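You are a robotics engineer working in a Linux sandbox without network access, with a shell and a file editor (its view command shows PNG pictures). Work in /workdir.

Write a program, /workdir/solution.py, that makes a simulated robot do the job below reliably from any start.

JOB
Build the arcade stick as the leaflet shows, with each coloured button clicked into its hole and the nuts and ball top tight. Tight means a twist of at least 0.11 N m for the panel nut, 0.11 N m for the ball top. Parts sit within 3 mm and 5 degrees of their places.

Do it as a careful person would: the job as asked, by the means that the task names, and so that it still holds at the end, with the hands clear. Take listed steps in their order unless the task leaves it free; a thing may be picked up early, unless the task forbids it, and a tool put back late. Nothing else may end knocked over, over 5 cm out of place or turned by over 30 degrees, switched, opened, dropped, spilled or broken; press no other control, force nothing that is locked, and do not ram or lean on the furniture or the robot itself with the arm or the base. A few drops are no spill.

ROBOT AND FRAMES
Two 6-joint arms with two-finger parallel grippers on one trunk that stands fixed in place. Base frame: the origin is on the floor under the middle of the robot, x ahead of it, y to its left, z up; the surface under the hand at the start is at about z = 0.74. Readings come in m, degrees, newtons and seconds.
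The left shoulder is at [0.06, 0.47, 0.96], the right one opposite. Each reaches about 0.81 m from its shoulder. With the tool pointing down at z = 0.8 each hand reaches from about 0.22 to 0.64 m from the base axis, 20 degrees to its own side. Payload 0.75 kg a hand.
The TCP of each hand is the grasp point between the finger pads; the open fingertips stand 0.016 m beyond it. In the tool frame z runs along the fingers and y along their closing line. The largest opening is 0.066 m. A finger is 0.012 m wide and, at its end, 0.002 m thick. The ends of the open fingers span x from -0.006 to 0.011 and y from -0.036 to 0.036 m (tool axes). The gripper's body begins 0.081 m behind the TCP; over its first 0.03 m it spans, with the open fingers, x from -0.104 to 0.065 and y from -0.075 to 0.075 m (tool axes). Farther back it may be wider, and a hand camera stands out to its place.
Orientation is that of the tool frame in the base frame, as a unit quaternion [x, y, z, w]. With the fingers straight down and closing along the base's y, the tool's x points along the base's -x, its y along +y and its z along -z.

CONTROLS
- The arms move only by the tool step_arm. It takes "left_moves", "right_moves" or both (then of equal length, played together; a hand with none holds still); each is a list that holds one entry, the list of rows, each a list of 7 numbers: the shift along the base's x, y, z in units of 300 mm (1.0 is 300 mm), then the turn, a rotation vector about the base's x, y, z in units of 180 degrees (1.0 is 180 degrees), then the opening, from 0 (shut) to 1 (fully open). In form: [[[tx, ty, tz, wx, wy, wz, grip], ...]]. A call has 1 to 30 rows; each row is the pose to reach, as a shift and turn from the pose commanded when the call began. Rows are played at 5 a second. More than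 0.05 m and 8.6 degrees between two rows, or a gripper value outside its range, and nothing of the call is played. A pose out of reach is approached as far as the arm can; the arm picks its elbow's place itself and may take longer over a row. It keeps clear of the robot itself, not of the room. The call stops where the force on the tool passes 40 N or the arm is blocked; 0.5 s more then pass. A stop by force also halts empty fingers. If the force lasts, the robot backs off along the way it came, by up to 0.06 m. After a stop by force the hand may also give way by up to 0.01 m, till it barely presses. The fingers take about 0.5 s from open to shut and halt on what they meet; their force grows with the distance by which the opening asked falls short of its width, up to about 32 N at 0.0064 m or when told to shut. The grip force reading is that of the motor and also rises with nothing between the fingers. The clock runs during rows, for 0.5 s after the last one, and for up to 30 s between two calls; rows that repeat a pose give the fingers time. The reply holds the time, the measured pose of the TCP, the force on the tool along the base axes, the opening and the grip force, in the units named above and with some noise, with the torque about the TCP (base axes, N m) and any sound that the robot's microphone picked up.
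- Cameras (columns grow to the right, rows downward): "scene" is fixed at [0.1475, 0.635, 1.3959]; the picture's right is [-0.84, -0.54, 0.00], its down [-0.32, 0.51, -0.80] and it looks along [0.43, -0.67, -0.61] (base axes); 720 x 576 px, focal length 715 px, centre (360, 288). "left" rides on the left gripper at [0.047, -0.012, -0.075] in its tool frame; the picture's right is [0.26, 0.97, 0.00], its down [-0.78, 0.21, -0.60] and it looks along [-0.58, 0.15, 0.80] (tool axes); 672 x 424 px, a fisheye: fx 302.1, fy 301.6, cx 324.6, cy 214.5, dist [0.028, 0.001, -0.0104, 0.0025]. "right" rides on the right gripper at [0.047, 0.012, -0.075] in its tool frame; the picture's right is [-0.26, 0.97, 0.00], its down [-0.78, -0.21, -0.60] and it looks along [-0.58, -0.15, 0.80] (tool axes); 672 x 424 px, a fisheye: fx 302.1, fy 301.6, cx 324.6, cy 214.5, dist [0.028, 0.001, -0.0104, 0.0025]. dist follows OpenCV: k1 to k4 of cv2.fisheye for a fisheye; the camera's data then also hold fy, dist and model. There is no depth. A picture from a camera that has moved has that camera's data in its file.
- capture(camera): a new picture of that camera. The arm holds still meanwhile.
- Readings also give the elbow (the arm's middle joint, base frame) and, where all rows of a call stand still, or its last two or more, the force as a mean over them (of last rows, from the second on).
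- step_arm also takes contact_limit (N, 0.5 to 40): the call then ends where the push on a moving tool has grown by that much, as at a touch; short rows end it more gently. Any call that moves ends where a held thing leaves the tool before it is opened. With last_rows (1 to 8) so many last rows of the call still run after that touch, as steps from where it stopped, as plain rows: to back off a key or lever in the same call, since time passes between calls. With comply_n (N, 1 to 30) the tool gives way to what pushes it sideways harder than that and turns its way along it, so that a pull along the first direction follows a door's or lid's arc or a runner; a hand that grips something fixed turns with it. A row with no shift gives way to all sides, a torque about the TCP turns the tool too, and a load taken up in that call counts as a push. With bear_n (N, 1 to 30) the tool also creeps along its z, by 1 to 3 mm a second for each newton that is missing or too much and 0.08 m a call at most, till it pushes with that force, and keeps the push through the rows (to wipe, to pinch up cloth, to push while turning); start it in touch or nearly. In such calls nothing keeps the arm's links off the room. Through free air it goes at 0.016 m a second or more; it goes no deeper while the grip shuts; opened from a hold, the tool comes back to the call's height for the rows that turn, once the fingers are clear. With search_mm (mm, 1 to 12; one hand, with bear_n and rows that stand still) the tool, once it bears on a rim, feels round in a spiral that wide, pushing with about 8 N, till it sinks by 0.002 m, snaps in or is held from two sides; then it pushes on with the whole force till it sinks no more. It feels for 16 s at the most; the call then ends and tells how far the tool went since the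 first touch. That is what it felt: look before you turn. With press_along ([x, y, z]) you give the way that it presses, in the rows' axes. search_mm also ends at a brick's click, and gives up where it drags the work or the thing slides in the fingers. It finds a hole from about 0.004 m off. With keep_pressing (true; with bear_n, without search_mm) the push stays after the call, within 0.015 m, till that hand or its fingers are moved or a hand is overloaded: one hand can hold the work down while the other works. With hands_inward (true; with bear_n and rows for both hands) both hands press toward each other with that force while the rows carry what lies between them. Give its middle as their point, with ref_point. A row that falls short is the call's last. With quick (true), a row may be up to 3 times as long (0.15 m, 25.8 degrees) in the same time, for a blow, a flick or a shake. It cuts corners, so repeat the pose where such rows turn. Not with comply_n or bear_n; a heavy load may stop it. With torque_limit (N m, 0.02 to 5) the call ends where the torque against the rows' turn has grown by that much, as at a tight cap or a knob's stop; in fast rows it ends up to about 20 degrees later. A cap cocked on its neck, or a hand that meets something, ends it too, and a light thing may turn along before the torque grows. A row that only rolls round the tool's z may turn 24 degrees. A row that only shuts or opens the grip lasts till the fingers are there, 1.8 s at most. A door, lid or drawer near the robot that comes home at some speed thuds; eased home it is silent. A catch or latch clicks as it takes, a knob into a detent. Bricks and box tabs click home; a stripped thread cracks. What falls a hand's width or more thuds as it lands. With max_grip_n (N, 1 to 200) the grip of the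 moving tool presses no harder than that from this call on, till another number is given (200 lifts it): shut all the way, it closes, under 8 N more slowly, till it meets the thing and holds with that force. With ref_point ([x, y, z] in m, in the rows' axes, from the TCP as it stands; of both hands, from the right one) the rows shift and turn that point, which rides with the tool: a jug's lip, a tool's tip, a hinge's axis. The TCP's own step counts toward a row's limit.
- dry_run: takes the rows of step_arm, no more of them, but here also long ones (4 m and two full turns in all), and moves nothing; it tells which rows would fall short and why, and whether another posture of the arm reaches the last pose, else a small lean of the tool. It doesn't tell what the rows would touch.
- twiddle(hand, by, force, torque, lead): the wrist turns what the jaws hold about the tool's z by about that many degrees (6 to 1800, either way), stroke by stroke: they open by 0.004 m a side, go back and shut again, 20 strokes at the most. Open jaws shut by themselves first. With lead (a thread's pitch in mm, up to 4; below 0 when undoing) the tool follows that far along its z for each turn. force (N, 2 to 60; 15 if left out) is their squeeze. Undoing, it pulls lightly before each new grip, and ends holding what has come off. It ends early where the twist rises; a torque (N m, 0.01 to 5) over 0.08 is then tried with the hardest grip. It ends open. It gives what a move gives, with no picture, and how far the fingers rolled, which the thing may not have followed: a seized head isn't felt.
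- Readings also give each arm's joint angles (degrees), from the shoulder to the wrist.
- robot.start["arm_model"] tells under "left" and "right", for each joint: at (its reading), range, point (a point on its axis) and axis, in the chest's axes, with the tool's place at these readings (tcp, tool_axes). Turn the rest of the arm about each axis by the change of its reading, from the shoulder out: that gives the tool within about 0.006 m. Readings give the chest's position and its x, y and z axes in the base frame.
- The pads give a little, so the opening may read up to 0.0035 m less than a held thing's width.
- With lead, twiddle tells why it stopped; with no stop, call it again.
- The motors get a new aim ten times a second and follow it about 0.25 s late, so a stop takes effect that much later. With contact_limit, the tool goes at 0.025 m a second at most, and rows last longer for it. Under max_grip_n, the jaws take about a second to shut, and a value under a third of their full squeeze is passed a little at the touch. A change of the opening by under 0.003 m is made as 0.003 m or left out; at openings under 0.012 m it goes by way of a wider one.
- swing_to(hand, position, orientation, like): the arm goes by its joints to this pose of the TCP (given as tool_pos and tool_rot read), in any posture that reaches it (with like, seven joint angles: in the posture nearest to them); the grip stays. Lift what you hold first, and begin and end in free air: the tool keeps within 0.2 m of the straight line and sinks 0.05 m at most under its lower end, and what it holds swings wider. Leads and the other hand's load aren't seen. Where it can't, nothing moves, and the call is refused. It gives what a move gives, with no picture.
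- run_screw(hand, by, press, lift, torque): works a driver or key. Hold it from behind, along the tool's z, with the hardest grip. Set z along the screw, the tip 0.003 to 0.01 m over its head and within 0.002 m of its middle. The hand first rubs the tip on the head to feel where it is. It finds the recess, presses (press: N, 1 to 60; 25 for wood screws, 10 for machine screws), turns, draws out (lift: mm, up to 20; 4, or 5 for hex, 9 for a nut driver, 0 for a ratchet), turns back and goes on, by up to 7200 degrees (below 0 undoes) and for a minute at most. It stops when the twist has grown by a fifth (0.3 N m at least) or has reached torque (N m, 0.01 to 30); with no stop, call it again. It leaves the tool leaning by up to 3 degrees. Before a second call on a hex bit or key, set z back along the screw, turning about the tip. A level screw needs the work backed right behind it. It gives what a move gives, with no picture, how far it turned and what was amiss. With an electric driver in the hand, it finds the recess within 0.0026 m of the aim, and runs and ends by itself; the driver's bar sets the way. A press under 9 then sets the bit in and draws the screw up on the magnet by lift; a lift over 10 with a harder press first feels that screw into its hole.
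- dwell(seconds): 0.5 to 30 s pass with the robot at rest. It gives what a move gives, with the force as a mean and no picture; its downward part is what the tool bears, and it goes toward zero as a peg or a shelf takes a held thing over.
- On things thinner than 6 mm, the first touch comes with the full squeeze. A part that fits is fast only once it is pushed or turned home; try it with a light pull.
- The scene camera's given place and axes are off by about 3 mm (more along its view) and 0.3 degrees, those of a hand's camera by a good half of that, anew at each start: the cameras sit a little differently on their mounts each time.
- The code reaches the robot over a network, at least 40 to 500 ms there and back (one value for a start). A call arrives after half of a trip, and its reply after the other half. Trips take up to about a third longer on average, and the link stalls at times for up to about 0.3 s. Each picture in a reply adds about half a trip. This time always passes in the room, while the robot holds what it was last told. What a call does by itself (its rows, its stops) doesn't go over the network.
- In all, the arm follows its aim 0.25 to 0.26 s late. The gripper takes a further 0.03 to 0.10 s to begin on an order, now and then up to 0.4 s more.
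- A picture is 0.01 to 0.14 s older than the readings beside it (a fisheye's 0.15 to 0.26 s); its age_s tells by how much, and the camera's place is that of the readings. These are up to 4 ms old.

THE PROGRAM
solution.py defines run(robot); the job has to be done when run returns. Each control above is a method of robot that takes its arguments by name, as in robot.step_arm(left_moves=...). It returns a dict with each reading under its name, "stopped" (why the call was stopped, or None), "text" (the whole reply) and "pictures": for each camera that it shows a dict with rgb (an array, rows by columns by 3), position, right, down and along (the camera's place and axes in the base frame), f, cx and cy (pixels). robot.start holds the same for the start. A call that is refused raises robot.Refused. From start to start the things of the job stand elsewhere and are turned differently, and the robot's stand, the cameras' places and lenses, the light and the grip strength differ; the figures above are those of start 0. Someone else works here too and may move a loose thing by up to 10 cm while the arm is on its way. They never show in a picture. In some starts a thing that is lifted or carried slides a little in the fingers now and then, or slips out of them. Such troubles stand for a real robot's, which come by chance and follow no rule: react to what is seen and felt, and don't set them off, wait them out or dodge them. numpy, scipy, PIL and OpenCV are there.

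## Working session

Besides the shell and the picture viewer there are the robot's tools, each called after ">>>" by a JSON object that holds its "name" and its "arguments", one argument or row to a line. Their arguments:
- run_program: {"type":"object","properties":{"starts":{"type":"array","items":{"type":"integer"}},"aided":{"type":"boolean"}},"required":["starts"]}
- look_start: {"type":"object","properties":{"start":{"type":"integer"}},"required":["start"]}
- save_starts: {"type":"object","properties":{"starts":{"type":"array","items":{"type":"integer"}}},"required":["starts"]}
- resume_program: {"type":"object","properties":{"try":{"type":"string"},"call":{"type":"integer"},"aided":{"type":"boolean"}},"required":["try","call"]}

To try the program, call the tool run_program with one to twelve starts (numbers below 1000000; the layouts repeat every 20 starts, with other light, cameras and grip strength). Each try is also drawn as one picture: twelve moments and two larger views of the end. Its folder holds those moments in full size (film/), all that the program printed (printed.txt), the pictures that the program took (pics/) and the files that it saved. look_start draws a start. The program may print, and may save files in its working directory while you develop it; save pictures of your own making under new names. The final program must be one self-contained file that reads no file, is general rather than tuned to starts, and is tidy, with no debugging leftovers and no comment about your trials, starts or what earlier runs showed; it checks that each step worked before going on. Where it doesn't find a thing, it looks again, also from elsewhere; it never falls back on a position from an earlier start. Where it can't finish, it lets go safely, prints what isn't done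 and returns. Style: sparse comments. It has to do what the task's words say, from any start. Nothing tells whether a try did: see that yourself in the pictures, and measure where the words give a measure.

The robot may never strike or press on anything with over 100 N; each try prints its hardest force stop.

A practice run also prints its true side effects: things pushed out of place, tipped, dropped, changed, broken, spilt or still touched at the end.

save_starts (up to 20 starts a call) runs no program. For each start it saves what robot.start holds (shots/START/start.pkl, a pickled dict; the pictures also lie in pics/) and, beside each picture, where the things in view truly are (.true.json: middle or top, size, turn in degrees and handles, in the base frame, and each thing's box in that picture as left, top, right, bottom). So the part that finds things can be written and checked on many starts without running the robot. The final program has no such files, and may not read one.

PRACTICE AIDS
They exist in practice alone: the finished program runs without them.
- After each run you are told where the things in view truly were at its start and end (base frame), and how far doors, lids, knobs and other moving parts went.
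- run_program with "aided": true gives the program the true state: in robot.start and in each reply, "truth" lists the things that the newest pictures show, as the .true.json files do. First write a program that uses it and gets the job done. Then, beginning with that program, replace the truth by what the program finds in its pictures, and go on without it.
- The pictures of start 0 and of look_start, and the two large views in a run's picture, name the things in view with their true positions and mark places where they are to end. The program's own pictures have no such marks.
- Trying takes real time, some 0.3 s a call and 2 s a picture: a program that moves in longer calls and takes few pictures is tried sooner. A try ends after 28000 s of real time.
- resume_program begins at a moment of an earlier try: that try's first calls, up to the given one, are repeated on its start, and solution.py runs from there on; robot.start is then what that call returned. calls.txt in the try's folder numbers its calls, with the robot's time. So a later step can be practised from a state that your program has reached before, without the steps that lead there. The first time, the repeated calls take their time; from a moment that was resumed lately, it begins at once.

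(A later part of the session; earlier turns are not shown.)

```bash
cd /workdir/dev; cat src/b_arm.py src/c_kit.py; cat t79.py dry.py
```

```text
FINGER = np.array([(16, -1.5, 8.3, 0, 2.1), (-15, -13, 15.5, 3, 15.5), (-30, -18.5, 22.5, 4.6, 21),
                   (-42, -25.5, 32.5, 5, 24), (-58, -23.5, 29.5, 5, 25), (-78, -20.5, 25.5, 5, 25)]) * MM
MOUNT = frame((0.047, 0.012, -0.075), rot(EZ * 14.85 * DEG) @ rot(EY * -36.63 * DEG) @ rot(EZ * 90 * DEG))
LIMITS = np.array([(-100, 150), (-90, 67.5), (24, 160), (-160, 160), (12, 121), (-171, 171)]) * DEG
OPEN = 0.066


def finger_corners(width, side):
    return np.array([[(x, side * (y + width / 2), z) for x in (x0, x1) for y in (y0, y1)] for z, x0, x1, y0, y1 in FINGER])


def finger_shape(width):
    shape, w = Shape(), width / MM / 2
    for s in (1, -1):
        shape.line((5.25, s * w, 16), (-0.15, s * w, 16), 2.0)
        shape.line((8.65, s * (w + 2.9), 14.1), (14.55, s * (w + 15.5), -15))
        shape.line((-2.05, s * (w + 0.15), 14.2), (-18.05, s * (w + 4.6), -30))
    return shape


def tool_turn(way, lean, roll=0.0):
    """Tool axes for fingers that lean from straight down toward the heading; with no roll the camera is under them."""
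    return rot(EZ * way) @ rot(EY * (np.pi - lean)) @ rot(EZ * roll)


class Arm:
    """One arm: its kinematics, what pictures have taught about its errors, and moves that allow for its friction."""

    PRIOR = np.r_[np.array([1.0, 1.0, 1.0, 2.5, 2.5, 2.5]) * DEG, 7 * MM, 7 * MM, 4 * MM, [0.4 * DEG] * 2, [1 * MM] * 3, [0.2 * DEG] * 3]
    LOCAL = spread(0.6, 0.15)
    # What one push on the case may add to the variance of its place, and so to that of every pose found from it.
    CREEP = spread((0.7, 0.7, 0), (0, 0, 0.15))
    # A moving joint trails its aim by the sag, and by the band against its way.
    SAG = np.array([0, -1.3, -0.35, 0, -0.15, 0]) * DEG
    BAND = np.array([0.17, 0.92, 0.36, 0.1, 0.12, 0.13]) * DEG
    TRIM = np.repeat([7 * MM, 1.5 * DEG], 3)
    EXTRA = np.array([0.05, 0.6, 0.15, 0.2, 0.2, 0.2]) * DEG

    def __init__(self, robot, name):
        self.robot, self.name = robot, name
        self.side = 1 if name == 'right' else -1
        self.signs = np.array([self.side, 1, 1, self.side, 1, self.side])
        model = robot.start['arm_model'][name]
        shoulder, elbow, wrist = (np.array(model['point'][k]) for k in (1, 3, 5))
        self.shoulder = shoulder + np.round(robot.start['chest position'], 3)
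        self.links = norm(elbow - shoulder), norm(wrist - elbow), norm(model['tcp'] - wrist)
        out = level(self.side * model['at'][0] * DEG)
        self.crook = np.arctan2((elbow - shoulder) @ out, (elbow - shoulder)[2]) - model['at'][1] * DEG
        mirror = np.diag([1.0, self.side, 1, 1])
        self.mount = mirror @ MOUNT @ np.diag([self.side, 1.0, 1, 1])
        self.offsets, self.seen, self.creep, self.shunned = np.zeros(6), [], 0.0, []
        self.solve()
        self.sag, self.band = self.SAG.copy(), self.BAND.copy()
        self.opening, self.held, self.grip, self.grasp, self.heard = OPEN, None, None, None, ''
        self.trim, self.trims, self.trimmed_at = np.zeros(6), 0, np.zeros(6)
        self.read(robot.start)
        self.aim, self.adrift = self.forward(self.q)[0], False

    def forward(self, q):
        """Tool pose and Jacobian."""
        yaw = rot(EZ * q[0])
        fore = yaw @ rot(EY * (q[1] + q[2]))
        elbow = self.shoulder + self.links[0] * yaw @ (np.sin(q[1] + self.crook), 0, np.cos(q[1] + self.crook))
        wrist = elbow + self.links[1] * fore[:, 2]
        hand = fore @ rot(EZ * q[3]) @ rot(EY * q[4])
        tcp = wrist + self.links[2] * hand[:, 2]
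        axes = np.array([EZ, yaw[:, 1], yaw[:, 1], fore[:, 2], hand[:, 1], hand[:, 2]])
        places = np.array([self.shoulder, self.shoulder, elbow, wrist, wrist, wrist])
        return frame(tcp, hand @ rot(EZ * q[5])), np.vstack([np.cross(axes, tcp - places).T, axes.T])

    def inverse(self, T):
        a, b, c = self.links
        w = T[:3, 3] - c * T[:3, 2] - self.shoulder
        d = min(norm(w), a + b - 1e-5)
        upper = angle(w, EZ) - np.arccos(np.clip((a * a + d * d - b * b) / (2 * a * d), -1, 1))
        fore = upper + np.pi - np.arccos(np.clip((a * a + b * b - d * d) / (2 * a * b), -1, 1))
        R = (rot(EZ * heading(w)) @ rot(EY * fore)).T @ T[:3, :3]
        return np.array([heading(w), upper - self.crook, fore - upper + self.crook, np.arctan2(R[1, 2], R[0, 2]),
                         np.arccos(np.clip(R[2, 2], -1, 1)), np.arctan2(R[2, 1], -R[2, 0])])

    def room(self, T):
        """How far the joints stay from their limits."""
        q = self.inverse(T) - self.offsets
        return np.minimum(q - LIMITS[:, 0], LIMITS[:, 1] - q).min()

    def reaches(self, T):
        if self.room(T) < -3 * DEG:
            raise Trouble(f'the {self.name} hand does not reach that far')

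    def basis(self, q):
        """The modelled pose, and how each of the arm's unknown errors would move it."""
        T, J = self.forward(q + self.offsets)
        tips = [np.r_[np.cross(e, T[:3, 3] - self.shoulder), e] for e in (EX, EY)]
        return T, np.c_[J, np.eye(6)[:, :3], np.transpose(tips), np.kron(np.eye(2), T[:3, :3])]

    def nearness(self, q):
        return np.array([np.exp(-0.5 * (norm(q - s[0]) / 0.3) ** 2) for s in self.seen])

    def solve(self):
        """Gaussian regression of the tool poses seen in pictures on the joint readings."""
        n = len(self.seen)
        self.theta, self.alpha, self.creeps = np.zeros(len(self.PRIOR)), np.zeros((n, 6)), np.array([s[3] for s in self.seen])
        for _ in range(2 if n else 0):
            poses, F = zip(*[self.basis(q) for q, *_ in self.seen])
            self.F = np.vstack(F)
            mean = np.r_[-self.offsets, self.theta[6:] * 0]
            y = np.concatenate([gap(s[1], T) for s, T in zip(self.seen, poses)]) - self.F @ mean
            K = (self.F * self.PRIOR ** 2) @ self.F.T + np.kron([self.nearness(s[0]) for s in self.seen], self.LOCAL)
            K += np.kron(np.minimum.outer(self.creeps, self.creeps), self.CREEP)
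            for i, s in enumerate(self.seen):
                K[6 * i:6 * i + 6, 6 * i:6 * i + 6] += s[2] + spread(0.15, 0.03) * min(n - i, 6)
            self.gain = np.linalg.inv(K)
            self.alpha = (self.gain @ y).reshape(n, 6)
            self.theta = mean + self.PRIOR ** 2 * (self.F.T @ self.alpha.ravel())
            self.offsets = self.offsets + self.theta[:6]
            self.theta[:6] = 0

    def learn(self, pose, cov):
        self.seen = [s for s in self.seen if norm(s[0] - self.q) > 0.03 or np.trace(s[2]) < 0.3 * np.trace(cov)]
        self.seen.append((self.q.copy(), pose, cov, self.creep))
        if len(self.seen) > 60:
            self.seen.pop(int(np.argmax([self.nearness(s[0]).sum() for s in self.seen[:-12]])))
        self.solve()
        odd = [a @ np.linalg.solve(self.gain[6 * i:6 * i + 6, 6 * i:6 * i + 6], a) for i, a in enumerate(self.alpha)]
        if len(odd) > 4 and max(odd[:-1]) > max(30, odd[-1]):
            note('odd', np.argmax(odd[:-1]), max(odd[:-1]))
            self.seen.pop(int(np.argmax(odd[:-1])))
            self.solve()

    def error(self, q):
        T, F = self.basis(q)
        return T, F @ self.theta + self.LOCAL @ (self.nearness(q) @ self.alpha) + self.CREEP @ (self.creeps @ self.alpha)

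    def doubt(self):
        F = self.basis(self.q)[1]
        cov = (F * self.PRIOR ** 2) @ F.T + self.LOCAL + self.creep * self.CREEP
        if self.seen:
            k = (F * self.PRIOR ** 2) @ self.F.T + np.kron(self.nearness(self.q), self.LOCAL) + np.kron(self.creeps, self.CREEP)
            cov = cov - k @ self.gain @ k.T
        return cov + spread(0.4, 0.1)

    @property
    def pose(self):
        return moved(*self.error(self.q))

    @property
    def at(self):
        return self.pose[:3, 3]

    def joints(self, T):
        """The readings at which the tool truly stands at T."""
        q = self.inverse(T) - self.offsets
        for _ in range(2):
            q = self.inverse(moved(T, -self.error(q)[1])) - self.offsets
        return q

    def read(self, reply):
        self.reply = reply
        name = self.name
        q = np.delete(reply[name + '_joint angles'], 2) * self.signs * DEG
        told = frame(reply[name + '_tool_pos'], Rotation.from_quat(reply[name + '_tool_rot']).as_matrix())
        T, J = self.forward(q)
        weight = np.linalg.inv(spread(0.05, 0.05))
        self.q = q + np.linalg.solve(J.T @ weight @ J + np.eye(6) / (0.035 * DEG) ** 2, J.T @ weight @ gap(told, T))
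        self.width = reply[name + '_gripper_width']
        self.force = np.array(reply.get(name + '_mean force', reply[name + '_wrist_force']))
        self.torque = np.array(reply[name + '_ft_torque'])
        if self.held:
            self.held.pose = self.pose @ self.grasp

    def send(self, aims, width=None, **options):
        """Plays the commanded poses, adding rows where a step is too long."""
        rows, last = [], self.aim
        self.opening = self.opening if width is None else width
        for T in aims:
            d = gap(T, last)
            n = int(max(norm(d[:3]) / 0.047, norm(d[3:]) / (8.3 * DEG))) + 1
            rows += [moved(last, d * k / n) for k in range(1, n + 1)]
            last = T
        while rows:
            part, rows = rows[:30], rows[30:]
            moves = [[*(gap(T, self.aim) / np.repeat([0.3, np.pi], 3)).tolist(), float(np.clip(self.opening / OPEN, 0, 1))] for T in part]
            reply = self.robot.step_arm(**{self.name + '_moves': [moves]}, **options)
            self.aim = part[-1]
            self.read(reply)
            self.heard += reply.get('heard') or ''
            if reply['stopped'] or 'out of reach' in reply['text']:
                self.shunned.append(self.inverse(aims[-1]))
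                self.aim, self.adrift = self.forward(self.q)[0] if reply['stopped'] else self.drive(self.q, 0), True
                raise Trouble(f"the {self.name} hand did not get through: {reply['stopped'] or 'out of reach'}")

    def drive(self, q, way):
        """The command that brings the joints to q when they come the given ways."""
        return self.forward(q + (self.sag + self.band * way) * self.burden(q))[0]

    def burden(self, q):
        """The shoulder's sag and band grow with the lever of the arm's weight."""
        lever = 0.53 * np.sin(q[1] + self.crook) + 0.32 * np.sin(q[1] + q[2]) + 0.15 * np.sin(q[1] + q[2] + q[4] * np.cos(q[3]))
        return np.array([1, (0.1 + lever) / 0.9, 1, 1, 1, 1])

    def follow(self, path, width=None, rest=True, free=True, wait=False, **options):
        """Leads the joints along a path at the edge of their friction bands; at rest they are left in the middle."""
        aims, way = [self.aim] * 2 * wait, np.zeros(6)
        for q, last in zip(path, [self.q] + list(path)):
            way = np.clip(way + (q - last) / (0.02 * DEG), -1, 1)
            aims.append(self.drive(q, way))
        far = np.abs(path[-1] - self.q) > 1.5 * DEG
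        self.send(aims + aims[-1:] * 2 + [self.drive(path[-1], 0)] * rest, width, **options)
        if free:
            miss = far * np.clip(path[-1] - self.q, -0.5 * DEG, 0.5 * DEG)
            self.sag += 0.15 * miss
            self.band = np.maximum(self.band + 0.1 * miss * way, 0.5 * self.BAND)

    def settle(self, T, within=0.4 * MM, points=((0, 0, 0),), tries=5):
        """Comes down to T again and again along one short way, trimmed by the misses, till the points on the tool are there."""
        self.reaches(T)
        q = self.joints(T)
        lead = 5 * MM * EZ + 1.5 * MM * level(q[0] + np.pi / 2)
        way = np.sign(q - self.joints(shifted(T, lead)))
        if norm(q - self.trimmed_at) > 0.08:
            self.trim, self.trims = np.zeros(6), 0
        self.trimmed_at = q
        for k in range(tries):
            aim = moved(self.drive(q, way), self.trim)
            back = self.forward(self.inverse(shifted(aim, lead)) - way * (2 * self.band * self.burden(q) + self.EXTRA))[0]
            self.send([back, back] + [shifted(aim, lead * s) for s in (1, 0.6, 0.25, 0, 0)])
            miss, off = gap(T, self.pose), apply(T, points) - apply(self.pose, points)
            note('settle', k, mmdeg(miss), off.mean(0) * 1e3)
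            if norm(miss[:3]) > 12 * MM:
                break
            self.trims += 1
            self.trim = np.clip(self.trim + miss * max(0.3, 1 / self.trims), -self.TRIM, self.TRIM)
            if norm(off[:, :2], axis=1).max() < within and abs(miss[2]) < 1.5 * MM and norm(miss[3:]) < 1 * DEG:
                return True
        return False

    def nudged(self, d, pivot=None):
        """The command that moves the tool by d from where the last one took it, its joints going on the ways they came."""
        return self.forward(self.inverse(self.aim) + self.joints(moved(self.pose, d, pivot)) - self.joints(self.pose))[0]

    def sink(self, z, give=3 * MM, step=4 * MM):
        """Lowers a settled tool to the height z, or till it lags by `give`; tells how far above z it stays."""
        lag = 0
        while self.at[2] - z > 0.5 * MM and lag < give:
            before = self.at[2]
            drop = np.clip(before - z, MM, step)
            self.send([self.nudged(np.r_[-drop * s * EZ, 0, 0, 0]) for s in (0.5, 1, 1)])
            lag = 0.85 * lag + drop - (before - self.at[2])
            note('sink', self.at * 1e3, 'lag %.1f' % (lag * 1e3), self.force)
        return self.at[2] - z

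    def pull(self):
        """Pulls lightly on what the fingers hold; tells whether it comes along."""
        start = self.pose
        for height in (5 * MM, 9 * MM):
            self.move(shifted(start, height * EZ), 0.02, free=False)
            note('pull', (self.at - start[:3, 3]) * 1e3, self.force)
            if self.at[2] - start[2, 3] > 3 * MM:
                return True
        self.move(start, 0.02, free=False)
        return False

    def line(self, T, speed, start=None):
        start = self.pose if start is None else start
        d = gap(T, start)
        n = int(max(norm(d[:3]) / speed / 0.2, norm(d[3:]) / (6 * DEG))) + 1
        ease = [k / n for k in range(1, n)] + ([1 - 0.3 / n] if n > 1 else []) + [1]
        return [self.joints(moved(start, d * s)) for s in ease]

    def move(self, T, speed=0.1, **options):
        self.follow(self.line(T, speed), **options)

    def arc(self, T, start):
        """A path by the joints; for free air."""
        start = self.joints(start)
        d = self.joints(T) - start
        n = int(max(np.abs(d * (2.5, 2.5, 1.5, 1, 1, 1)).max() / (7 * DEG), 1)) + 1
        return [start + d * (0.5 * s + 0.25 - 0.25 * np.cos(np.pi * s)) for s in np.arange(1, n + 1) / n]

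    def within_reach(self, T):
        """T, drawn toward the shoulder as far as the elbow needs."""
        wrist = T[:3, 3] - self.links[2] * T[:3, 2] - self.shoulder
        return shifted(T, -unit(wrist * (1, 1, 0)) * max(0, norm(wrist) - 0.588) * 1.05)

    def jaws(self, width, force=None, rows=2):
        self.send([self.aim] * rows, width, **({'max_grip_n': force} if force else {}))

    def take_over(self, T):
        """An absolute move, after which the commanded pose is known exactly."""
        like = np.insert(self.inverse(T) * self.signs / DEG, 2, 0).tolist()
        self.adrift = False
        with contextlib.suppress(self.robot.Refused):
            self.read(self.robot.swing_to(hand=self.name, position=T[:3, 3].tolist(),
                                          orientation=Rotation.from_matrix(T[:3, :3]).as_quat().tolist(), like=like))
            self.aim = T

    def picture(self):
        return self.robot.capture(camera=self.name)['pictures'][self.name]

    def view(self):
        view = View(self.picture(), self.pose @ self.mount)
        view.tool, view.width = self.pose, self.width
        mask = np.zeros(view.free.shape, np.uint8)
        for side in (1, -1):
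            corners = apply(view.tool, finger_corners(self.width, side))
            for V in np.concatenate([corners[:-1], corners[1:]], 1):
                between = V[:, None, None] + (V[:, None] - V[:, None, None]) * np.linspace(0, 1, 4)[:, None]
                cv2.fillConvexPoly(mask, cv2.convexHull(np.round(view.project(between.reshape(-1, 3))).astype(np.int32)), 1)
        view.free &= cv2.dilate(mask, np.ones((7, 7), np.uint8)) == 0
        return view

    def find_mount(self, shots):
        """Fits the camera's place on the hand to the fingertips in (picture, opening) shots."""
        views = [View(picture, self.mount) for picture, _ in shots]
        sets = [finger_shape(width).edges(EZ) for _, width in shots]
        pivot, cov = self.mount[:3, 3], spread(2.0, 0.15)
        starts, step = guesses(views, sets, pivot, cov, 4)
        fit = max((Fit(views, sets, pivot, cov, d, (6, 4, 3, 2, 2)) for d in starts), key=lambda f: f.merit)
        if fit.share > 0.4:
            self.mount = inv(moved(np.eye(4), fit.d, pivot)) @ self.mount
        return fit


TABLE, MAT, RIM = 0.740, 0.750, 0.800
STUDS = [(x, y) for y in (-104, 104) for x in (-64, 64)]
HOLES = [(u, v - 38 * near) for near in (0, 1) for u, v in ((-14, 20), (20, 32), (56, 32), (92, 26))]
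COLOURS = ['blue', 'red', 'yellow', 'white', 'white', 'yellow', 'blue', 'red']
TRAY_HOLES = [(x, y) for y in (-182, -236, -290) for x in (-41, 11, 63) if (x, y) != (-41, -290)]
POCKET = (2, 70)
POSTS = [(-48, 8), (-48, -68)]


def case_shape():
    s = Shape()
    x, y, wall, top, floor = 77.9, 117.9, 3.8, 800, 758
    s.outline((-x, x), (-y, y), top, 13)
    quarter = [(x - wall, 92.1), (52.1, 92.1), (52.1, y - wall)]
    inner = [(a * p[0], b * p[1]) for a, b in ((1, 1), (-1, 1), (-1, -1), (1, -1)) for p in quarter[::a * b]]
    s.loop(inner, top)
    s.loop(inner, floor)
    for a in (1, -1):
        s.solid((a * x, a * (x - wall)), (13 - y, y - 13), (750, top))
        s.solid((13 - x, x - 13), (a * y, a * (y - wall)), (750, top))
        s.solid((POCKET[0] + a * 22.6, POCKET[0] + a * 25.5), (POCKET[1] - 25.5, POCKET[1] + 25.5), (floor, 772))
        s.solid((POCKET[0] - 25.5, POCKET[0] + 25.5), (POCKET[1] + a * 22.6, POCKET[1] + a * 25.5), (floor, 772))
        s.line((-78.5, a * 30.2, 772), (-78.5, a * 30.2, 785.2), 0.7)
        s.line((-78.5, -30.2, 778.6 + a * 6.6), (-78.5, 30.2, 778.6 + a * 6.6), 0.7)
        for b in (1, -1):
            s.solid((a * 52.1, a * (x - wall)), (b * 92.1, b * (y - wall)), (750, top))
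            s.line((a * 52.1, b * 92.1, floor), (a * 52.1, b * 92.1, top), 0.4)
            s.drum(13, (750, top), (a * (x - 13), b * (y - 13)), (0, 0), 0)
    s.solid((wall - x, x - wall), (wall - y, y - wall), (750, floor))
    for half, z in itertools.product((22.6, 25.5), (floor, 772)):
        s.outline((POCKET[0] - half, POCKET[0] + half), (POCKET[1] - half, POCKET[1] + half), z, 0, 0.8)
    for at in STUDS:
        s.drum(2.8, (top, 809.3), at, (0, 0), 0.5)
        s.circle((*at, 810), 2.1, 0.5)
    for at in POSTS:
        s.drum(3.9, (floor, 764), at, (0.6, 0.6), 0.6)
    return s


def bench_shape():
    s = Shape()
    s.outline((-204.5, 94.5), (-329.6, 329.6), 749.7)
    s.solid((-204.5, 94.5), (-329.6, 329.6), (740, 749.7))
    s.outline((-62.1, 84.2), (-311.3, -159), 755, 0, 0.7)
    s.solid((-62.1, 84.2), (-311.3, -159), (750, 755))
    return s


def tray_shape():
    s = Shape()
    s.solid((-62.1, 84.2), (-311.3, -159), (750, 755))
    for at in TRAY_HOLES:
        s.circle((*at, 755), 10.5)
    return s


def room_shape():
    """The table, the leaflet's easel and the nests, as far as the hands must mind them."""
    s = Shape()
    s.solid((-260, 500), (-700, 700), (700, 740))
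    s.solid((-150, 200), (350, 600), (740, 800))
    for k in range(4):
        s.solid((108 + 22 * k, 400), (-260, 260), (740, 800 + 60 * k))
    for x, y in itertools.product((-171, -129), (65, 115)):
        s.solid((x - 4, x + 4), (y - 3, y + 3), (750, 764))
    s.drum(10, (750, 760), (-167, -165))
    for at in ((-163, -100), (-163, -235)):
        s.drum(3, (750, 762), at)
    return s


def body_shape():
    """The robot's platform and the arms' columns, from its chest, with the margin that the hands must keep."""
    s = Shape()
    s.solid((-400, 176), (-600, 600), (-205, -98))
    for y in (-470, 470):
        s.drum(85, (-110, 290), (60, y), (0, 0), 0)
    return s


def panel_shape():
    s = Shape()
    s.outline((-118, 118), (-78, 78), 3, 13.5)
    s.outline((-118, 118), (-78, 78), 0, 13.5, 0.4)
    s.solid((-118, 118), (-65, 65), (0, 3))
    s.solid((-105, 105), (-78, 78), (0, 3))
    for at in HOLES:
        s.circle((*at, 3), 14.9)
    s.circle((-70, 2, 3), 10.8)
    for x, y in STUDS:
        s.circle((y, x, 3), 3.4)
        s.drum(13.5, (0, 3), (y, x), (0, 0), 0)
    return s


def board_shape():
    s = Shape()
    s.outline((-20, 20), (-45, 45), 1.6, 1)
    s.solid((-20, 20), (-45, 45), (0, 1.6))
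    for k in (1, -1):
        s.circle((0, k * 38, 1.6), 2.05)
        s.box((k * 11.4, k * 18.6), (-16, 28), (1.6, 8.9))
    s.box((6, 18), (-42, -26), (1.6, 11.7))
    s.box((-5, 5), (3, 13), (1.6, 2.6), 0.5)
    return s


def joystick_shape():
    s = Shape()
    s.box((-35, 35), (-27, 27), (38.4, 40))
    s.box((-21.2, 21.2), (-21.2, 21.2), (3.4, 38.4))
    s.box((-21.8, 21.8), (-21.8, 21.8), (0, 3.4))
    s.drum(8.2, (40, 43), rims=(0.5, 1))
    s.drum(4.5, (43, 78.7), rims=(0, 0.6))
    s.drum(3, (80.2, 87.3), rims=(0.4, 0.4))
    s.circle((0, 0, 88), 2.4, 0.6)
    return s


def button_shape():
    s = Shape()
    s.drum(9.9, (0.4, 5.7), rims=(0.7, 0), weight=0.7)
    s.circle((0, 0, 5.35), 9.9)
    s.drum(13, (5.7, 7.8), rims=(0.4, 0), weight=0)
    s.drum(14.55, (7.8, 24.2), rims=(0.6, 0))
    s.drum(16.5, (24.2, 26), rims=(0, 0), weight=0)
    s.circle((0, 0, 25), 16.65)
    s.drum(12.1, (26, 29.5), rims=(0.5, 0.4), weight=0.5)
    return s


def nut_shape():
    s = Shape()
    s.drum(9, (0, 2), rims=(0, 0), weight=0)
    s.drum(10.9, (2, 11.8), rims=(0.4, 0), weight=0.4)
    s.circle((0, 0, 12.3), 10.2)
    return s


def ring_shape(outer, inner, height):
    s = Shape()
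    s.drum(outer, (0, height), rims=(height > 3, 1))
    s.circle((0, 0, height), inner, 0.6)
    return s


def ball_shape():
    s = Shape()
    s.balls.append((np.array([0, 0, 15.5]) * MM, 17.5 * MM))
    return s


SHAPES = {'joystick': joystick_shape(), 'board': board_shape(), 'panel': panel_shape(), 'nut': nut_shape(),
          'button': button_shape(), 'sleeve': ring_shape(6.2, 4.7, 35.5), 'washer': ring_shape(18.9, 7, 1.6), 'ball': ball_shape()}
from dry import *
c=load('/workdir/runs/034_start0/ck_207.pkl',0)
part=[p for p in c.parts if p.kind=='board'][0]; slot=c.steps[1][0]; goal=c.goal(slot); things=c.obstacles(part)
print(c.right.offsets/DEG,c.left.offsets/DEG)
for arm in c.arms:
  for g in grips('board'):
    g=g[0]; A,B=part.pose@g.pose,goal@g.pose
    sa,sb=strain(arm,A),strain(arm,B)
    if sb<np.inf: print(arm.name,(g.pose[:3,3]*1e3).round(),'lean %.0f'%(angle(g.pose[:3,2],-EZ)/DEG),'%.2f %.2f'%(sa,sb),'room %.0f'%(arm.room(A)/DEG),(arm.inverse(A)/DEG).round(),['%.1f'%(1e3*clearance(arm,[A],g.width+.009,[t])) for t in things if clearance(arm,[A],g.width+.009,[t])<.002],[(t.kind,'%.1f'%(1e3*clearance(arm,[B],g.width+.004,[t]))) for t in things if clearance(arm,[B],g.width+.004,[t])<.002])
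# planning only: parts are moved by fiat
from rl import *
import sys,time,lib
def load(path,st):
    n,kit,case,arms,parts,slots,lost=pickle.load(open(path,'rb')); c=Dry(Fake(st))
    c.bench.pose=c.room.pose=c.tray.pose=kit; c.case.pose=case
    for a,s in zip(c.arms,arms): vars(a).update(s); a.shunned=[]
    for p in parts: t=Thing(p['kind'],SHAPES[p['kind']],None); vars(t).update(p); c.parts.append(t)
    for s,(k,done,*_) in zip(c.slots,slots): s.part,s.done=None if k is None else c.parts[k],done
    return c
class Dry(Job):
    def K(s,p): return (apply(inv(s.bench.pose),p)*1e3).round().astype(int)
    def pick(s,part,arm,grip):
        arm.held,arm.grip,arm.grasp,arm.width=part,grip,inv(grip.pose),grip.width; T=part.pose@grip.pose
        s.out.append(f"{part.name[:3]}{s.K(part.middle)[:2]}t{part.tilt/DEG:.0f} {arm.name[0]}{angle(T[:3,2],-EZ)/DEG:.0f}"); return True
    def set_down(s,arm,pose):
        p=arm.held; p.pose=s.spun(arm,pose); arm.held=None
        if p.tilt>45*DEG and p.kind=='button': p.pose=resting(p.put(frame(p.at,rot(EZ*heading(p.axis))@rot(EY*82*DEG))),[s.bench]).pose
    def search(s,*a): pass
    def travel(s,*a): pass
    def look(s,*a): pass
    def overview(s,*a): pass
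    def review(s,*a): pass
    def rehearse(s,*a): pass
    def recover(s): print(s.out)
    def fill(s,slot):
        slot.tries+=4; s.out=[]; t=time.time(); lift=SEATS[slot.kind][0]*MM; goal=s.goal(slot)
        arm=s.fetch(slot,shifted(goal,lift*EZ)); g=shifted(s.spun(arm,shifted(goal,lift*EZ)),-lift*EZ); p=slot.part=arm.held
        if slot.kind in SCREWED: s.out.append(f"turn{len(s.turnable(arm,g,lift))}")
        p.pose=g; arm.held=None
        if slot.kind in SCREWED: a,run=sweep(s.arms,p,s.obstacles(p)); s.out.append(f"sweep {a.name[0]}{angle(run[0].pose[:3,2],-EZ)/DEG:.0f}x{len(run)*5-5}")
        p.fitted=slot.done=True; print('  ',' > '.join(s.out),'%.0fs'%(time.time()-t) if time.time()-t>4 else '',end=';',flush=True)
if __name__=='__main__':
    for run,st in eval(sys.argv[1]):
        c=load(sorted(glob.glob(rdir(run,st)+'/ck_*.pkl'),key=lambda f:int(f.split('_')[-1][:-4]))[0],st); print('\n==',st)
        if st==4:
            for col,at,R in (('yellow',(-19,-366,755),rot(EZ*250*DEG)@rot(EY*82*DEG)),('white',(13,-366,755),np.eye(3))):
                c.parts.append(Thing('button',SHAPES['button'],frame(c.place(*at)-R@(0,0,.015),R),col))
        c.build()
```

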